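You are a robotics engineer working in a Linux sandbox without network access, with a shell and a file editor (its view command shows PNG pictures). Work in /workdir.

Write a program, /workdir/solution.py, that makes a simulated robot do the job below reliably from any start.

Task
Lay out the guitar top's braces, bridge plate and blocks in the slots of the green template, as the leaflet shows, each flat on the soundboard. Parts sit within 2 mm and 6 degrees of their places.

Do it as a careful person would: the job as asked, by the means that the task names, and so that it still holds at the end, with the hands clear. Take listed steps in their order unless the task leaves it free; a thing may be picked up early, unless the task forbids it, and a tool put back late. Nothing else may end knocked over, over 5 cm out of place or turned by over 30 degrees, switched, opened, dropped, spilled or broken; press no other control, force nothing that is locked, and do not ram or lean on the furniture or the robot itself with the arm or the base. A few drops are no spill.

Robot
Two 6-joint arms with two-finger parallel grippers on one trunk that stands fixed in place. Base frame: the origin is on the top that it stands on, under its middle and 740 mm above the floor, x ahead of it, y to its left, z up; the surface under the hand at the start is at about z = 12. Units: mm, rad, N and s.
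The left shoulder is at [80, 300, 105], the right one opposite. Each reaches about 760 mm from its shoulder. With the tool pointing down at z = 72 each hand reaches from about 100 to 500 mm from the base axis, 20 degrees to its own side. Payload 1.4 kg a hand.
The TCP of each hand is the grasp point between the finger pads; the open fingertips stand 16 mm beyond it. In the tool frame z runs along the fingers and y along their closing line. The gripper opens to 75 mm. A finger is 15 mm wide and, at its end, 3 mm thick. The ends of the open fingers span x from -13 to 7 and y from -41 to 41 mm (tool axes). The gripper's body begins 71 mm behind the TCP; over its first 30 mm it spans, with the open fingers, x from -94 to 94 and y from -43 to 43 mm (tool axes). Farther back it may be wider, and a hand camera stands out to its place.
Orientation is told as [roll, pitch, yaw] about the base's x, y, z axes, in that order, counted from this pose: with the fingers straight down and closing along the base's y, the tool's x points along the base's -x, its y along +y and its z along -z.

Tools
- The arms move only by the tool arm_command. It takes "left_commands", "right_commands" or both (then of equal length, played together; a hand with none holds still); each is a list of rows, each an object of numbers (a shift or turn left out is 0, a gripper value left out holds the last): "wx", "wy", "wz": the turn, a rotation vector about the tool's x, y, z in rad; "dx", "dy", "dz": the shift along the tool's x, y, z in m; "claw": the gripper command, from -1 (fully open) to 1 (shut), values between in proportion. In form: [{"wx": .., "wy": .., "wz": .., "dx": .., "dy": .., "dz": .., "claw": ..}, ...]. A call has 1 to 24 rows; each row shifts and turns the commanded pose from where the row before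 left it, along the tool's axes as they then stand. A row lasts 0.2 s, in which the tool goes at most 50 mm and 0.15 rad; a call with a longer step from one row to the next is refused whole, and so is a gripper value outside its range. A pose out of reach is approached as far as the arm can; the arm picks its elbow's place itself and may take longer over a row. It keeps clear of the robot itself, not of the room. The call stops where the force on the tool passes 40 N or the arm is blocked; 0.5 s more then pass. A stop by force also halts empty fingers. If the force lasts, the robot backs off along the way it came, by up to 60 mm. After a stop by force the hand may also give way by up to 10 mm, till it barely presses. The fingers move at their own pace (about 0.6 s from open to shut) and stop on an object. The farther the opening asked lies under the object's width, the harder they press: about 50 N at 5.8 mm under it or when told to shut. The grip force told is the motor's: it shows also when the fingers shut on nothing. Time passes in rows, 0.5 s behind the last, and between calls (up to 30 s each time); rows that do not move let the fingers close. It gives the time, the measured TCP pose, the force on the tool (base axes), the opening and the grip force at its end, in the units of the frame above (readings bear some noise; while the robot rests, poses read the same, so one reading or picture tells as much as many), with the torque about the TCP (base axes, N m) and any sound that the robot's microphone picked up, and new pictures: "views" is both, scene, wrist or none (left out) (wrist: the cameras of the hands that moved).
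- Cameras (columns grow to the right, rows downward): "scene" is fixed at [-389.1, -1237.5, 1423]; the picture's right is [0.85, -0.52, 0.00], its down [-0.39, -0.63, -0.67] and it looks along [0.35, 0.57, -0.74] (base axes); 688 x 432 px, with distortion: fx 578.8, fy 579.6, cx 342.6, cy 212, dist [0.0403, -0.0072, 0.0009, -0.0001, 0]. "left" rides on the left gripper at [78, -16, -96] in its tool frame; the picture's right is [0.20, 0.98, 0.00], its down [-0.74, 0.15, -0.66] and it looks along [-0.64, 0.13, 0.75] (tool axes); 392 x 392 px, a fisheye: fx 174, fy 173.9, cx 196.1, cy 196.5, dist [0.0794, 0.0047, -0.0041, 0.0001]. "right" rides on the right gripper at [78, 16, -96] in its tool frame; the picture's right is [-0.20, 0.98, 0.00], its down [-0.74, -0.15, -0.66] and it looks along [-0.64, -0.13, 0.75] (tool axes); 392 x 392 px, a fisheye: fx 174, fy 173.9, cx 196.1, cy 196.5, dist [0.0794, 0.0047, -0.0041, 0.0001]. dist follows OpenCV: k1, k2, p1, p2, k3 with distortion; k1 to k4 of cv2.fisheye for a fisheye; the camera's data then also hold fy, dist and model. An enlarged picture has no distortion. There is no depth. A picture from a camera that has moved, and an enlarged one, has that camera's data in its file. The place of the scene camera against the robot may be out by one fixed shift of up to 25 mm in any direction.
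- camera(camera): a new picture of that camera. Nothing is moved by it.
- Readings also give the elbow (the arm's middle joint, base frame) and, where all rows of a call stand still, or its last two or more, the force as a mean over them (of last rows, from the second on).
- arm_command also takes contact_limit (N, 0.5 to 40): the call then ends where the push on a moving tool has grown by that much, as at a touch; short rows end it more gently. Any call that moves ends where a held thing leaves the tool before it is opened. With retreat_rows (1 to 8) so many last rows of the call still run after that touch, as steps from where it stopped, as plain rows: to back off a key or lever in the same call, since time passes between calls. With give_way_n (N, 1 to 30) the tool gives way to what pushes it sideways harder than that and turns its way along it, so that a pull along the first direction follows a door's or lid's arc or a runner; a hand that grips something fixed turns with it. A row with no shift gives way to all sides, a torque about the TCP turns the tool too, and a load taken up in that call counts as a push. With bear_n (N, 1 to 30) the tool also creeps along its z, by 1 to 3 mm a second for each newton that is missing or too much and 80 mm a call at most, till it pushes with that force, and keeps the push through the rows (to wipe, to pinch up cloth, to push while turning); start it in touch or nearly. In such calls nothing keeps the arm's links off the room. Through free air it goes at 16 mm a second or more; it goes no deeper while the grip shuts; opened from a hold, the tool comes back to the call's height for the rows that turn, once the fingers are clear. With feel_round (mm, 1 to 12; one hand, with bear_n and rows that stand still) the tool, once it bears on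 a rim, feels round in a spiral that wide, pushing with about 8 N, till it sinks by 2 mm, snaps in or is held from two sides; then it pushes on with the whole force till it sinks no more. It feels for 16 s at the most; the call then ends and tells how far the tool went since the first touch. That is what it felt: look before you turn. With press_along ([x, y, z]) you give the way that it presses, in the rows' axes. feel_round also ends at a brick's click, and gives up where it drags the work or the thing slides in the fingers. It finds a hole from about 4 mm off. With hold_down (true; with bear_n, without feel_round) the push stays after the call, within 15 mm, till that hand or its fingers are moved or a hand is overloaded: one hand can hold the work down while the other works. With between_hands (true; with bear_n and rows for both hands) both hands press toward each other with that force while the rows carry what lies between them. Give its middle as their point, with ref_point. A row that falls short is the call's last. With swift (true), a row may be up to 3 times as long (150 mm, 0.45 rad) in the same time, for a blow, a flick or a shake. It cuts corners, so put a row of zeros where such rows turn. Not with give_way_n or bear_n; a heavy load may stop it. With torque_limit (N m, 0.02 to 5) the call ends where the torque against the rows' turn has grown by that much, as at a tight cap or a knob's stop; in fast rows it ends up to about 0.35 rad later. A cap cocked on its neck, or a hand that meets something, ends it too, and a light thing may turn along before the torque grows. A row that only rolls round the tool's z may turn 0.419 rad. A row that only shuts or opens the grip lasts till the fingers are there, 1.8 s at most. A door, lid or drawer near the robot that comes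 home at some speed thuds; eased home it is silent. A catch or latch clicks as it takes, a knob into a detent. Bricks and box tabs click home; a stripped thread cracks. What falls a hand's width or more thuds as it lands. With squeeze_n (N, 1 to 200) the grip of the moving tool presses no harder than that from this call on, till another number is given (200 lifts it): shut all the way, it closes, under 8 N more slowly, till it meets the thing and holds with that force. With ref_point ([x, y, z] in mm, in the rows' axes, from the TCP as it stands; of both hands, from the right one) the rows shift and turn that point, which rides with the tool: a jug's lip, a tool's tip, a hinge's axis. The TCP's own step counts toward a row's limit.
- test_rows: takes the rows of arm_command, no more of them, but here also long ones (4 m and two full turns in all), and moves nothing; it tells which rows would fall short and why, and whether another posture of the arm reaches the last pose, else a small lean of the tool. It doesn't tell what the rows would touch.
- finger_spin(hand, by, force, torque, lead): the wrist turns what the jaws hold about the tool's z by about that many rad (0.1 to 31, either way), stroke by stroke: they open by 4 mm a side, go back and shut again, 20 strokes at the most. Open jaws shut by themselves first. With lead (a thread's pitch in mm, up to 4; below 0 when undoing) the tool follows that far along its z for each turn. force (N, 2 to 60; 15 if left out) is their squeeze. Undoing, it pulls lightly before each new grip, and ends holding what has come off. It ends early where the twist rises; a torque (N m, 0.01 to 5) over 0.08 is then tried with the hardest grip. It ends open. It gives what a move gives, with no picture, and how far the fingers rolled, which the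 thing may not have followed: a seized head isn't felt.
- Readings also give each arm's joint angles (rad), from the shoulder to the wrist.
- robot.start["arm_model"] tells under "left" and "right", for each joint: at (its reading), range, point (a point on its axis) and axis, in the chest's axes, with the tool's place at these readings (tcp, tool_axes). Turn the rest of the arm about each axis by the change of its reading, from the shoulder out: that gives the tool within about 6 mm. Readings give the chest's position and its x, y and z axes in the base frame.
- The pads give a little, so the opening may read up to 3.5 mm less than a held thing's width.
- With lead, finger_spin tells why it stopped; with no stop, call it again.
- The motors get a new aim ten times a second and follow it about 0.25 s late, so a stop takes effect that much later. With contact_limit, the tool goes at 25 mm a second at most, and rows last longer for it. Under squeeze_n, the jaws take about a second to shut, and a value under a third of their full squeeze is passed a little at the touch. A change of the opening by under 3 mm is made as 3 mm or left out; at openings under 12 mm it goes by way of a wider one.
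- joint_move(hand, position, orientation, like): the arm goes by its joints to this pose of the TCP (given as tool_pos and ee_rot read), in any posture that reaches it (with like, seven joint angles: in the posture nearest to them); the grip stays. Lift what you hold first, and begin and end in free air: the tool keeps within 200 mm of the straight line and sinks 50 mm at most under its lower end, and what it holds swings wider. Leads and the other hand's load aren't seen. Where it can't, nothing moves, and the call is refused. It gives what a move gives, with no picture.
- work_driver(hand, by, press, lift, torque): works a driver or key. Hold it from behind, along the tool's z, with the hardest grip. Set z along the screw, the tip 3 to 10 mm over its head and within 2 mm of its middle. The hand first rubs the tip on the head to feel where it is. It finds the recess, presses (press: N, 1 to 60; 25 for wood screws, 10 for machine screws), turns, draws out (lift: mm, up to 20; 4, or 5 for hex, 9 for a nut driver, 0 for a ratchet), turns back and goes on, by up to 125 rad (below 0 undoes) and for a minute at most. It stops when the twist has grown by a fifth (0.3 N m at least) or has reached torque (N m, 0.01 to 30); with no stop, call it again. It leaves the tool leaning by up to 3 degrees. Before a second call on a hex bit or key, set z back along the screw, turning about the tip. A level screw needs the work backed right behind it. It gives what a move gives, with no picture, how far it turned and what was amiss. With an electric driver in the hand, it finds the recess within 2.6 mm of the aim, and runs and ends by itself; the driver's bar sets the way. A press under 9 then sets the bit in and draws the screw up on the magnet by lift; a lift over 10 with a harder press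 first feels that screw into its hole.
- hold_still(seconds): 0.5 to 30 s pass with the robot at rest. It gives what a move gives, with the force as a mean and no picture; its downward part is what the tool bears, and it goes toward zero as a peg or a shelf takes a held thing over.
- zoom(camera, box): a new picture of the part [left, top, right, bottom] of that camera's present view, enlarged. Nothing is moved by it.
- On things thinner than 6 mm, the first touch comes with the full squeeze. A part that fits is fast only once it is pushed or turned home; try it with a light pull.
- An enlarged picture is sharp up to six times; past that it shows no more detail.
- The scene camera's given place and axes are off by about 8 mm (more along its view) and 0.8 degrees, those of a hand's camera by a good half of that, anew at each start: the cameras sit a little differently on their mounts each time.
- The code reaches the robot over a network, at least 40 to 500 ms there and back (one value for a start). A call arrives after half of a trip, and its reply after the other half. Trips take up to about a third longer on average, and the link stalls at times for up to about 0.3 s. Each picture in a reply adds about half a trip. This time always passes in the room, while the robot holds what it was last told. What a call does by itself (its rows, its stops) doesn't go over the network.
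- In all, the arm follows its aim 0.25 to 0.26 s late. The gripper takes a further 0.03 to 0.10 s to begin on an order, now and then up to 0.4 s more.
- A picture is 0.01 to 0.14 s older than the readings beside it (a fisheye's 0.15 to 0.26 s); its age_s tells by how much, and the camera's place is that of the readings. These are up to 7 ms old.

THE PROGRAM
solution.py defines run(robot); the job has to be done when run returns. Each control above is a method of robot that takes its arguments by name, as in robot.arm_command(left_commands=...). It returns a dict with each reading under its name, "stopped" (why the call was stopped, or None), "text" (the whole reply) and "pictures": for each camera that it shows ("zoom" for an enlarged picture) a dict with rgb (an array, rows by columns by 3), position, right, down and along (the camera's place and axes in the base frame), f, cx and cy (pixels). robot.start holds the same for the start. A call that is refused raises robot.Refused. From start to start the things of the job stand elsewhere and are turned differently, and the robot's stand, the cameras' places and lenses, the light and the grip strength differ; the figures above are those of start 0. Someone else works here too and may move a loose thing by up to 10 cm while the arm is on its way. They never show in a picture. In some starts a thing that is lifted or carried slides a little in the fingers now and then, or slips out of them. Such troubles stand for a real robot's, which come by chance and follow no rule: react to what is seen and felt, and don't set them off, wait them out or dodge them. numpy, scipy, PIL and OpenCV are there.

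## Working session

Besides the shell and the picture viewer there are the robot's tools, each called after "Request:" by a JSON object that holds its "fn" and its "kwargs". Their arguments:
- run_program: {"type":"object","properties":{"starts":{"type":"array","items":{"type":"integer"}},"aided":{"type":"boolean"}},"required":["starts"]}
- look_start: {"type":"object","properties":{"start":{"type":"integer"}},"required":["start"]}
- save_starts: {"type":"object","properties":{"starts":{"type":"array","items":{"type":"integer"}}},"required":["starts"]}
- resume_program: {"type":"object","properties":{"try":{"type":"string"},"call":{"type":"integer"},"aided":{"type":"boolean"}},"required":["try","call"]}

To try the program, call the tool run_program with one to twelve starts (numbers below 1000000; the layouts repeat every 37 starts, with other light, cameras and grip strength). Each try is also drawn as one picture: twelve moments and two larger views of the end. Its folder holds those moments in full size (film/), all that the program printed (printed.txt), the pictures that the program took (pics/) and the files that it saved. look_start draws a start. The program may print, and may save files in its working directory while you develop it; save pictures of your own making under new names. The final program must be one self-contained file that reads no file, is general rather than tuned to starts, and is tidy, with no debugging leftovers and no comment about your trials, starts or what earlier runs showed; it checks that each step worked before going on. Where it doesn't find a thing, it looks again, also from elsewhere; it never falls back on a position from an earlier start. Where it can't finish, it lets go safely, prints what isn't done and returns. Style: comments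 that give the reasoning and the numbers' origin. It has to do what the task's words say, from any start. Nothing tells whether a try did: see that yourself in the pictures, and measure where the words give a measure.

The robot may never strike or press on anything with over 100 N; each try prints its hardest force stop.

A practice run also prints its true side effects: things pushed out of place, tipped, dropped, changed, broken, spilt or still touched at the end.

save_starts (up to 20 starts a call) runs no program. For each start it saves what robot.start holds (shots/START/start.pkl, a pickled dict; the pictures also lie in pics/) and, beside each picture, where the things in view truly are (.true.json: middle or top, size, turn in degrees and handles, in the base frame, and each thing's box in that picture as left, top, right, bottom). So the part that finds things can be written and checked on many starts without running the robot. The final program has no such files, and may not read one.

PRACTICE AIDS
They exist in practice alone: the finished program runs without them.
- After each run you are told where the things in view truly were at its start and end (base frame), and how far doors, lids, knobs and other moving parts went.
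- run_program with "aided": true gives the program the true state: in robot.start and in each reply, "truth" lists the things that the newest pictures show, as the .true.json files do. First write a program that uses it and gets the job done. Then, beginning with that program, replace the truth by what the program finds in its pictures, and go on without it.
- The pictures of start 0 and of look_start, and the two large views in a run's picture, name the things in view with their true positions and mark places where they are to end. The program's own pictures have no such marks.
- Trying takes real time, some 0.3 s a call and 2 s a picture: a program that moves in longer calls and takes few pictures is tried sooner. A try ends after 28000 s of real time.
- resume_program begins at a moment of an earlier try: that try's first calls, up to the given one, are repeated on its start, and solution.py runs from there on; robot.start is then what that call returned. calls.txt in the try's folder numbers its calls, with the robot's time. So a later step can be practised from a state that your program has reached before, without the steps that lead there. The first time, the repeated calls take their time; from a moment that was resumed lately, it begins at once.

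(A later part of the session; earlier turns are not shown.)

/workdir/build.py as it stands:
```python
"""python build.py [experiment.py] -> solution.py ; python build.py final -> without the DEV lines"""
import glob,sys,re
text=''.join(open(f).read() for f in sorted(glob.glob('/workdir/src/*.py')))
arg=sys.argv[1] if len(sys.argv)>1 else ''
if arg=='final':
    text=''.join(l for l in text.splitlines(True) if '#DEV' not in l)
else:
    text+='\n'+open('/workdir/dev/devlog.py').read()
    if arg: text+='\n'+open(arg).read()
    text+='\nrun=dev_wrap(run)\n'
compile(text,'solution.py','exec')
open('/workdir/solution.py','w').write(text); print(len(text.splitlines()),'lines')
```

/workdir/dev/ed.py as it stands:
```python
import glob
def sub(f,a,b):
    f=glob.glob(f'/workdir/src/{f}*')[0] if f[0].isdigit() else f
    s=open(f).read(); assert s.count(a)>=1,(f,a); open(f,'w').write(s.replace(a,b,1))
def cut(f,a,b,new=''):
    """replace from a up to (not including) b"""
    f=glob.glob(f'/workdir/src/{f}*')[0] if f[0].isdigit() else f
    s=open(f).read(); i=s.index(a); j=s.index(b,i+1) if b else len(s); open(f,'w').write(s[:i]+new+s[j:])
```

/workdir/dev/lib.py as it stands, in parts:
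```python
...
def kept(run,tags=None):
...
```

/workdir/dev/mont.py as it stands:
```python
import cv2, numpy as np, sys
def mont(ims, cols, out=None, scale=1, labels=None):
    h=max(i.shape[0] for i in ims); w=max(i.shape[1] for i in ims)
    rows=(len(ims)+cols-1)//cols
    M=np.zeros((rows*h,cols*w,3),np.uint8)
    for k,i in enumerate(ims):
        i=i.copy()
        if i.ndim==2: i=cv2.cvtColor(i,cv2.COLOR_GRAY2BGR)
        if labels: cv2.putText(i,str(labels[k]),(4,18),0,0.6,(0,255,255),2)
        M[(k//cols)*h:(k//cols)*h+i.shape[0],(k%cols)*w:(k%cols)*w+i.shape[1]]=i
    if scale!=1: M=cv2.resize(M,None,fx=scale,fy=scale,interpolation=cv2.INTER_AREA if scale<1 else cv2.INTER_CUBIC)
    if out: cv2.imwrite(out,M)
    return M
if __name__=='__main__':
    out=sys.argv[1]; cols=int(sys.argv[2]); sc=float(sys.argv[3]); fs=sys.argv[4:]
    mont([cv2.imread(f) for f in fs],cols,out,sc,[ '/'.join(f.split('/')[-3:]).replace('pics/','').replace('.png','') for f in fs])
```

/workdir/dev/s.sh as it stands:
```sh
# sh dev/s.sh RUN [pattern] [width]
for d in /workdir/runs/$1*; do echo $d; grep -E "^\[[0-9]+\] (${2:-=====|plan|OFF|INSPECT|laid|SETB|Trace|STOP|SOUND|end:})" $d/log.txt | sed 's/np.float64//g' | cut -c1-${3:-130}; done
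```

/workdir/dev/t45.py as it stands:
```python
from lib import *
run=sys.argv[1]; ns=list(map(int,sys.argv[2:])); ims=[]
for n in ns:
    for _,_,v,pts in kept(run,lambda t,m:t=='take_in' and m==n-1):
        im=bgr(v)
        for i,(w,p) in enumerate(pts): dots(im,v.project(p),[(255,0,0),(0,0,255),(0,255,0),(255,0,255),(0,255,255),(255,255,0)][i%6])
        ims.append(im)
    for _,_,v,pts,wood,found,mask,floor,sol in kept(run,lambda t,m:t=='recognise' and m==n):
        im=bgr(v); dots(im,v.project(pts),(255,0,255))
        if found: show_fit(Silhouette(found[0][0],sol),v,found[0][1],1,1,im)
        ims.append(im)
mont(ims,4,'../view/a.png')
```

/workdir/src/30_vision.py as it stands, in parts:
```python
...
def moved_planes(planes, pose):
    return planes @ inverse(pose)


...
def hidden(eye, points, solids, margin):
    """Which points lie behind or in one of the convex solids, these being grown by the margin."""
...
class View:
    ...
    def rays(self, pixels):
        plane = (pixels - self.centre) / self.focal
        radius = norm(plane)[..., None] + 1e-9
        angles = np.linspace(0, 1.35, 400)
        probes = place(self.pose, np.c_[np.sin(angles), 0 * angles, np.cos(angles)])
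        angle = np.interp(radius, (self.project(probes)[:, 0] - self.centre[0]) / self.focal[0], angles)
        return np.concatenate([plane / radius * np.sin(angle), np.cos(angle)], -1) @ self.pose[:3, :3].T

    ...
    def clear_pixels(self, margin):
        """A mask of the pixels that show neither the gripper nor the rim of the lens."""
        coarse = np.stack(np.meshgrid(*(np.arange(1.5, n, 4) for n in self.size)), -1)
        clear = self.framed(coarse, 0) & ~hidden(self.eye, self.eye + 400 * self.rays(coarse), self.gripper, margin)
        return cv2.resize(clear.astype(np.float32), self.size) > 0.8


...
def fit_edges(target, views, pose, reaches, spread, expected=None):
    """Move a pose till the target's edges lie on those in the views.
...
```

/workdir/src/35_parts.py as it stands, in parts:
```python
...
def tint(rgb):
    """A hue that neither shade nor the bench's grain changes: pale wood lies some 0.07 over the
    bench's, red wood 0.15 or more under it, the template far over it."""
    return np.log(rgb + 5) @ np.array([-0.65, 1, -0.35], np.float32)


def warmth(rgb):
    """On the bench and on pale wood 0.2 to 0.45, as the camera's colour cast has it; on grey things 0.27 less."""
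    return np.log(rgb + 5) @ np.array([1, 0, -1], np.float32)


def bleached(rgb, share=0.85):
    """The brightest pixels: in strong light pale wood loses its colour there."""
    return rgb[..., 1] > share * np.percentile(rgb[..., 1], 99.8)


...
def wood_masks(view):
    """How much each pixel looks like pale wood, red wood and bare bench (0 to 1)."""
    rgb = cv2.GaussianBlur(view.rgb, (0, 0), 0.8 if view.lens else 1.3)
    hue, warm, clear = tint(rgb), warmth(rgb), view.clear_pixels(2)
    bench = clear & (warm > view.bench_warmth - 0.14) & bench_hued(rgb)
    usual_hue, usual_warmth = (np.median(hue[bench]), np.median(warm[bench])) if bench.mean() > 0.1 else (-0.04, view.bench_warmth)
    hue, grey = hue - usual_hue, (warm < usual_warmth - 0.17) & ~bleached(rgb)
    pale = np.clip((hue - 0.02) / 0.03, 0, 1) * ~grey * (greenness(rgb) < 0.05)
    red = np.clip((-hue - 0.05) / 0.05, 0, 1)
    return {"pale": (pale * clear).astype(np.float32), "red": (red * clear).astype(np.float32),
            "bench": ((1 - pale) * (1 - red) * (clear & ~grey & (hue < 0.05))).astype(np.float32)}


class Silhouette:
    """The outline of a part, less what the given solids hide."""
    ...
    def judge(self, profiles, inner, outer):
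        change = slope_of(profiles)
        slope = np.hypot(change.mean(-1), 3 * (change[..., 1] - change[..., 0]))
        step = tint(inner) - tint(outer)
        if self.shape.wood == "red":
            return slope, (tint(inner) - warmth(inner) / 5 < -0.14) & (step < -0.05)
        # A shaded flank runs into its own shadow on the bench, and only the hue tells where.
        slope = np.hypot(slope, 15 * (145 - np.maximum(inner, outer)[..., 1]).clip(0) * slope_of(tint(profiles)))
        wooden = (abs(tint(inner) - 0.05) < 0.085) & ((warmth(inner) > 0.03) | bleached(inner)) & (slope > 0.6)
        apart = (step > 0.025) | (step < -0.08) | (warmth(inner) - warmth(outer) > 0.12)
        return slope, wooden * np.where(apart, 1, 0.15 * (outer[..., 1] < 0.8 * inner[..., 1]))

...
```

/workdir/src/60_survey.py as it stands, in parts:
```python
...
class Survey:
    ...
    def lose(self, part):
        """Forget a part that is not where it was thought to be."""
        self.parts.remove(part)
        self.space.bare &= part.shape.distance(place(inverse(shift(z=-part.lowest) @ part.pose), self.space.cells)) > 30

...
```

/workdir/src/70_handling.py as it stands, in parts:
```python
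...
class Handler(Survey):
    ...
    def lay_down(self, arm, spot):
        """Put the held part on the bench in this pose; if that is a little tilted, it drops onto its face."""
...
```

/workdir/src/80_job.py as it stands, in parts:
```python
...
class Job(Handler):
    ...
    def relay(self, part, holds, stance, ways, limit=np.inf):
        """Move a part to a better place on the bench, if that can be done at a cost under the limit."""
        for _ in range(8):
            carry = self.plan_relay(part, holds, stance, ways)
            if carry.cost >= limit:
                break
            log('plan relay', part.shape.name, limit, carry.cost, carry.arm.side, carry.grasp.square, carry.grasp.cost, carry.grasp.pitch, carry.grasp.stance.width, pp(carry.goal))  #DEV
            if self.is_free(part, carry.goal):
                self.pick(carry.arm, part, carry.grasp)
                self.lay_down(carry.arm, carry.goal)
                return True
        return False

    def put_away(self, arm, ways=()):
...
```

```bash
cd /workdir/dev; sh s.sh 039 "=====|plan|SETB|laid|INSPECT|recognise|confirmed|TOPP|shut|OFF|stop|SOUND" 150
```

```text
/workdir/runs/039_start23
[592] TOPPLE short finger brace 121.66
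[612] shut 5.8 [0.6 1.8 1.3 -0.2 0.4 0.3]
[626] recognise pale [175. 25. 7.] 40 [('short finger brace', 0.35, 1.0, [4.2, 89.6, -0.2]), ('short finger brace', 1.86, 0.69, [1.4, 0.1, 0.0])]
[629] recognise pale [174. 29. 7.] 40 [('short finger brace', 0.81, 1.0, [3.8, 89.4, -0.3]), ('short finger brace', 3.3, 0.42, [6.3, 0.5, -0.0])]
[629] confirmed [('short finger brace', 0.94, array([4.2, 89.6, -0.2])), ('short finger brace', 1.03, array([3.8, 89.4, -0.3]))]
[629] ===== 7 short finger brace [178. 26.6 4.2 89.6 -0.2 -48.3]
[630] plan relay short finger brace 100.0 5.09 left True 0.0 0.0 12.0 [274.2 -64.2 3.5 90. 0. -135.1]
[650] shut 11.0 [1.8 0.5 -0.6 -0.4 0.2 -0.2]
[661] laid True [1.4 0.7 -0.2 0.3 0.3 -0.1]
[664] ===== 7 short finger brace [273.6 -66. 5.4 90. 0. -134.8]
[665] plan relay short finger brace inf 4.0 right True 1.82 -0.52 40.0 [310. -80. 0.8 14. 0. 91.3]
[686] shut 38.8 [2.8 -0.6 0.7 0. 0.3 -0.4]
[697] laid True [2.5 -1.8 3.3 -1.1 -0.8 0. ]
[700] ===== 7 short finger brace [313.8 -76.4 1.7 0. 0. 90.9]
[701] plan direct short finger brace 0.0 right [1. 0. 22. 180. 0. 180.]
[713] shut 0.0 [3. -2.1 -2.9 0.3 0.5 -0.1]
[713] SETBACK the fingers missed the short finger brace
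[721] recognise pale [320. -78. 7.] 40 [('short finger brace', 0.37, 1.0, [4.4, 90.1, -0.0])]
[724] recognise pale [321. -79. 7.] 40 [('short finger brace', 0.2, 1.0, [3.6, 90.4, 0.7]), ('short finger brace', 2.15, 0.61, [1.2, 0.3, 0.1])]
[724] confirmed [('short finger brace', 0.73, array([4.4, 90.1, -0. ])), ('short finger brace', 0.75, array([3.6, 90.4, 0.7]))]
[724] ===== 7 short finger brace [326.2 -76.6 4.4 90.1 -0. -86.4]
[725] plan relay short finger brace 100.0 4.84 right True 0.0 0.0 12.0 [327.5 -85.4 3.5 90. 0. 155. ]
[727] plan relay short finger brace 100.0 4.84 right True 0.0 0.0 12.0 [326.3 -84.7 3.5 90. 0. 141.7]
[744] shut 11.0 [0.1 -0.8 -0.5 0.3 0.1 -0.1]
[755] laid True [1.1 0.5 1.2 -0.3 -0. -0.1]
[758] ===== 7 short finger brace [325.8 -82. 4.1 90. 0. 141.6]
[759] plan relay short finger brace inf 3.96 left True 1.82 -0.52 40.0 [350. -70. 0.8 14. 0. -22.8]
[780] shut 38.8 [2.1 -1.5 1.8 -0. 0.9 -0.1]
[791] laid True [0.2 -3.4 5.2 -1.4 0. -0.1]
[794] ===== 7 short finger brace [348.2 -76. 3.3 0. 0. -23.1]
[795] plan direct short finger brace 0.0 right [1. 0. 22. 180. 0. 180.]
[811] shut 10.8 [-1. -1.8 -0.4 0.4 -0.2 -0.2]
[811] SETBACK the fingers missed the short finger brace
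[819] recognise pale [348. -74. 7.] 40 [('short finger brace', 0.31, 1.0, [5.6, 89.9, 0.2]), ('short finger brace', 2.02, 0.69, [2.7, -0.5, -0.3])]
[822] recognise pale [350. -74. 7.] 41 [('short finger brace', 0.18, 1.0, [5.1, 90.1, -0.2]), ('short finger brace', 2.09, 0.59, [2.8, -0.7, 0.3])]
[822] confirmed [('short finger brace', 0.7, array([5.6, 89.9, 0.2])), ('short finger brace', 0.68, array([5.1, 90.1, -0.2]))]
[822] ===== 7 short finger brace [347.3 -78.1 5.1 90.1 -0.2 157.4]
[823] plan relay short finger brace inf 3.97 left True 1.82 -0.52 40.0 [320. -80. 0.8 14. 0. -17.5]
[846] shut 38.8 [0.7 -1.3 0.4 0.2 0.4 -0.3]
[860] laid True [1.2 -4.7 2.5 -1.5 -0.6 -0.4]
[863] ===== 7 short finger brace [321. -88.9 2.1 0. 0. -17.9]
[864] plan direct short finger brace 0.0 right [1. 0. 22. 180. 0. 180.]
[870] SETBACK the short finger brace is not where it was
[879] recognise pale [404. -73. 7.] 39 [('short finger brace', 0.41, 1.0, [-0.8, -0.1, -0.6]), ('short finger brace', 1.96, 0.69, [1.5, 90.2, -0.0])]
[879] ===== 7 short finger brace [404.8 -71.7 -0.8 -0.1 -0.6 166.4]
[880] plan direct short finger brace 0.0 right [1. -0. 22. 180. 0. -0.]
[892] shut 6.0 [3.1 -1.6 -0.9 0.5 0.4 -0.1]
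[908] OFF short finger brace [-0.4 0.4 -0.6] [3.9 -1. 7.9] tips 5.48
[918] INSPECT short finger brace 2 [0.8 0.5 0.5]
[918] TOPPLE long tone bar 127.15
[938] shut 5.8 [-0.8 0.7 -0.6 0. 0. 0.1]
[954] recognise pale [358. -11. 7.] 169 [('long tone bar', 0.69, 0.98, [7.1, 89.9, -0.1]), ('long tone bar', 2.71, 0.6, [4.5, -0.0, -0.1])]
[957] recognise pale [365. -4. 7.] 169 [('long tone bar', 0.21, 1.0, [4.8, 90.1, -0.5]), ('long tone bar', 2.27, 0.62, [3.1, 0.3, -0.5])]
[957] confirmed [('long tone bar', 0.9, array([7.1, 89.9, -0.1])), ('long tone bar', 0.89, array([4.8, 90.1, -0.5]))]
[957] ===== 8 long tone bar [355.1 -11.2 4.8 90.1 -0.5 62.7]
[958] plan handover long tone bar 493 -7.74 left [18.3 12.5 7. -90. 0. -180. ] [-43.5 0. 17. 180. 10. 180. ] [410. -40.4 87.6 45. 0. 7.2]
[976] shut 13.0 [-1.1 -2.7 0.2 0.6 -0.1 -0.4]
[989] shut 6.0 [-0.2 -0.7 -0.1 0. -0.5 -0.1]
[1004] laid True [0.1 -0.4 1. -0. -0.4 -0.3]
[1007] ===== 8 long tone bar [441.2 -51.4 0.6 0. 0. 31.1]
[1008] plan direct long tone bar 0.02 right [1.6 0. 23. 180. -5. 180. ]
[1026] shut 6.0 [-0.9 0.3 1.1 0.1 -0.3 0.4]
[1042] OFF long tone bar [-1.2 0. -0.3] [2.1 -1.2 7.5] tips 5.78
[1051] INSPECT long tone bar 2 [0.9 0.1 0.8]
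[1051] TOPPLE neck block 122.73
[1062] shut 25.2 [-0.1 -1.2 0.5 0.2 -0.4 0.2]
[1074] recognise red [182. -109. 20.] 75 [('neck block', 2.07, 0.63, [15.5, 90.4, -5.0]), ('neck block', 2.18, 0.59, [14.1, 90.3, -0.5]), ('neck block
[1077] recognise red [168. -117. 20.] 71 [('neck block', 2.6, 0.55, [9.5, -21.7, 1.5]), ('neck block', 2.44, 0.55, [20.2, 89.6, -0.2]), ('neck block',
[1083] recognise red [336. 433. 20.] 103 [('neck block', 3.29, 0.42, [23.4, -9.6, -7.0]), ('neck block', 3.02, 0.45, [74.1, 16.9, -81.2]), ('neck bloc
[1154] recognise red [179. -115. 20.] 71 [('neck block', 1.86, 0.66, [15.2, 90.1, 0.0]), ('neck block', 2.01, 0.62, [15.5, 90.8, -0.2]), ('neck block'
[1157] recognise red [190. -119. 20.] 63 [('neck block', 1.56, 0.72, [16.1, 90.4, 0.2]), ('neck block', 3.18, 0.38, [-2.7, -7.6, 1.7]), ('neck block',
[1157] confirmed [('neck block', 2.2, array([15.1, 89.9, -0. ])), ('neck block', 2.24, array([14.7, 89.2, 0.2])), ('neck block', 2.15, array([15.7, 89
[1157] ===== 11 neck block [192.2 -134.5 15.7 89.6 -0.2 -161.8]
[1158] plan relay neck block inf 4.42 right True 1.88 -0.52 56.0 [260. 70. 0. 0. 0. -151.6]
[1167] SETBACK the neck block is not where it was
[1175] recognise red [175. -111. 20.] 69 [('neck block', 1.2, 0.79, [13.3, 89.7, 0.3]), ('neck block', 1.28, 0.78, [13.3, 89.7, 0.1]), ('neck block', 
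[1178] recognise red [172. -110. 20.] 73 [('neck block', 1.73, 0.71, [15.3, 90.2, 0.3]), ('neck block', 1.75, 0.71, [15.4, 90.3, -0.0]), ('neck block'
[1181] recognise red [180. -115. 20.] 79 [('neck block', 2.16, 0.6, [16.7, 90.0, 0.2]), ('neck block', 2.27, 0.57, [17.0, 90.5, -0.3]), ('neck block',
[1186] recognise red [175. -114. 20.] 70 [('neck block', 1.66, 0.72, [11.9, 90.4, 0.3]), ('neck block', 2.26, 0.59, [13.3, 89.8, 9.3]), ('neck block',
[1189] recognise red [168. -116. 20.] 72 [('neck block', 1.26, 0.81, [13.8, 89.8, -0.0]), ('neck block', 3.43, 0.35, [-5.5, -0.0, 0.6]), ('neck block'
[1192] recognise red [185. -125. 20.] 50 [('neck block', 2.69, 0.48, [7.8, 90.3, -0.2])]
[1192] confirmed []
[1198] recognise red [324. 435. 20.] 104 [('neck block', 3.44, 0.38, [6.0, -13.1, -7.7]), ('neck block', 3.53, 0.33, [16.0, -16.7, 16.2]), ('neck bloc
[1205] recognise red [367. 597. 20.] 80 [('neck block', 3.5, 0.35, [36.4, -106.2, -48.6]), ('neck block', 3.66, 0.35, [0.6, -38.4, -4.0]), ('neck bloc
[1208] recognise red [329. 445. 20.] 103 [('neck block', 2.41, 0.53, [3.0, 5.6, 1.5]), ('neck block', 3.4, 0.44, [15.2, -19.3, -6.4]), ('neck block', 
[1304] recognise red [187. -120. 20.] 64 [('neck block', 1.3, 0.79, [15.5, 91.0, -0.1]), ('neck block', 1.3, 0.79, [15.3, 90.9, -0.1]), ('neck block',
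[1307] recognise red [190. -114. 20.] 79 [('neck block', 1.95, 0.64, [15.3, 90.3, 0.4]), ('neck block', 2.2, 0.59, [15.2, 90.1, 0.1]), ('neck block', 
[1307] confirmed []
[1327] recognise red [181. -109. 20.] 61 [('neck block', 2.67, 0.47, [9.7, -7.9, -4.1]), ('neck block', 2.47, 0.56, [15.3, 90.3, -0.2]), ('neck block'
[1346] recognise red [334. 431. 20.] 103 [('neck block', 2.46, 0.51, [11.0, -0.7, -7.4]), ('neck block', 2.59, 0.49, [28.9, 12.7, -82.4]), ('neck bloc
```

```bash
cd /workdir/dev; rm -f ../view/a.png; python t45.py 039_start23 1074 1077 1175 1189
```

```text
(no output)
```

View /workdir/view/a.png

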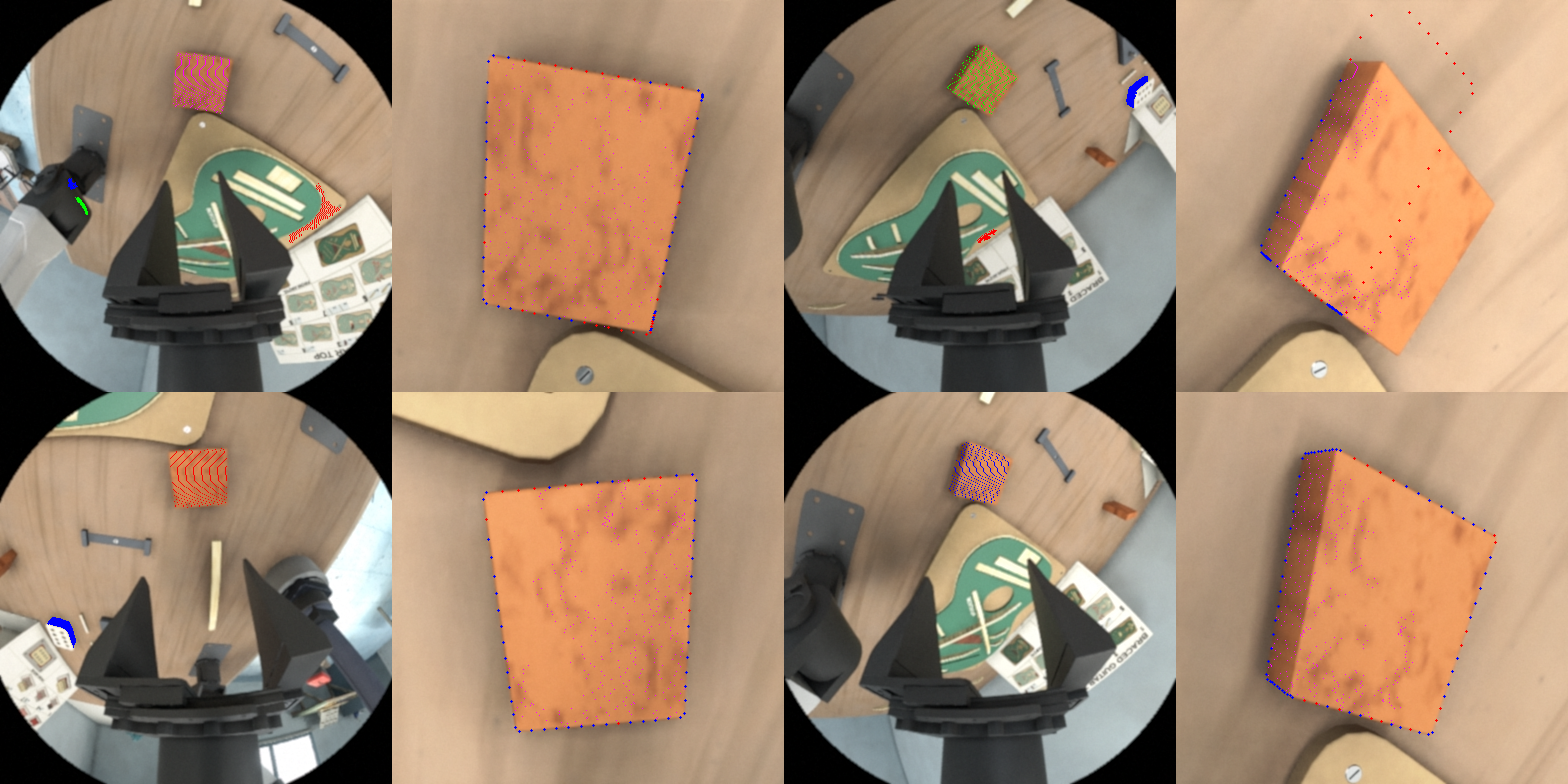

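```bash
cd /workdir/dev; cat > t58.py <<'E'
from lib import *
import lib; lib.log=lambda *a:None
R=collections.defaultdict(list)
for d in sorted(glob.glob('/workdir/runs/033_*')+glob.glob('/workdir/runs/039_*')+glob.glob('/workdir/runs/032_*')):
    run=d.split('/')[-1]
    for _,n,v,shape,pose,fit,sol in kept(run,lambda t,m:t=='track')[:400]:
        if shape.wood!='red' or fit.share<0.6: continue
        f=fit_edges(Silhouette(shape,sol),[v],fit.pose,(1,0.6),(1,1,1,.01,.01,.01))
        px=np.stack(np.meshgrid(*map(np.arange,v.size)),-1)[::4,::4].reshape(-1,2); far=v.eye+v.rays(px)*900
        ins=hidden(v.eye,far,[moved_planes(shape.planes,fit.pose)],-1.5)&v.clear_pixels(6)[::4,::4].ravel()
        m=wood_masks(v)['red'][::4,::4].ravel()
        out=~hidden(v.eye,far,[moved_planes(shape.planes,fit.pose)],2)
        R[shape.name].append((f.share,m[ins].mean() if ins.any() else 1,(m[out]>0.5).mean()))
for k,r in R.items(): print(k,len(r),'share',np.percentile(np.array(r)[:,0],[0,3,10,50]),'in',np.percentile(np.array(r)[:,1],[0,3,10,50]),'out',np.percentile(np.array(r)[:,2],[50,90,100]))
E
python t58.py; cd ..; PYTHONPATH=dev python - <<'E'
from ed import *
sub('35','''def bleached(''','''def redness(rgb):
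    """On red wood 0.15 or more over the bench's: dark pieces differ by their hue, bright ones by their warmth."""
    return warmth(rgb) / 5 - tint(rgb)


def bleached(''')
sub('35','''pale wood lies some 0.07 over the
    bench's, red wood 0.15 or more under it, the template far over it.''','''pale wood lies some 0.07 over the bench's.''')
sub('35','red = np.clip((-hue - 0.05) / 0.05, 0, 1)','red = np.clip(((warm - usual_warmth) / 5 - hue - 0.06) / 0.05, 0, 1)')
sub('35','''        step = tint(inner) - tint(outer)
        if self.shape.wood == "red":
            return slope, (tint(inner) - warmth(inner) / 5 < -0.14) & (step < -0.05)
''','''        if self.shape.wood == "red":
            return slope, (redness(inner) > 0.14) & (redness(inner) - redness(outer) > 0.06)
        step = tint(inner) - tint(outer)
''')
sub('80','''                self.lay_down(carry.arm, carry.goal)
                return True''','''                self.lay_down(carry.arm, carry.goal)
                if carry.grasp.stance.up @ stance.up < 1:  # it may have fallen over again
                    self.lose(part)
                return True''')
E
python build.py; cd dev; python t58.py
```

```text
bridge plate 127 share [0.67 0.76 0.86 0.98] in [0.98 0.99 1.   1.  ] out [0.   0.   0.02]
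neck block 91 share [0.78 0.9  0.97 1.  ] in [0.6  0.76 0.81 0.96] out [0.  0.  0.1]
end block 75 share [0.73 0.9  0.96 1.  ] in [0.64 0.67 0.83 0.98] out [0.   0.03 0.06]
2528 lines
bridge plate 127 share [0.67 0.76 0.86 0.99] in [0.99 0.99 1.   1.  ] out [0.   0.   0.02]
neck block 91 share [0.81 0.95 0.98 1.  ] in [0.99 0.99 1.   1.  ] out [0.  0.  0.1]
end block 75 share [0.73 0.9  0.98 1.  ] in [0.99 0.99 1.   1.  ] out [0.   0.04 0.06]
```

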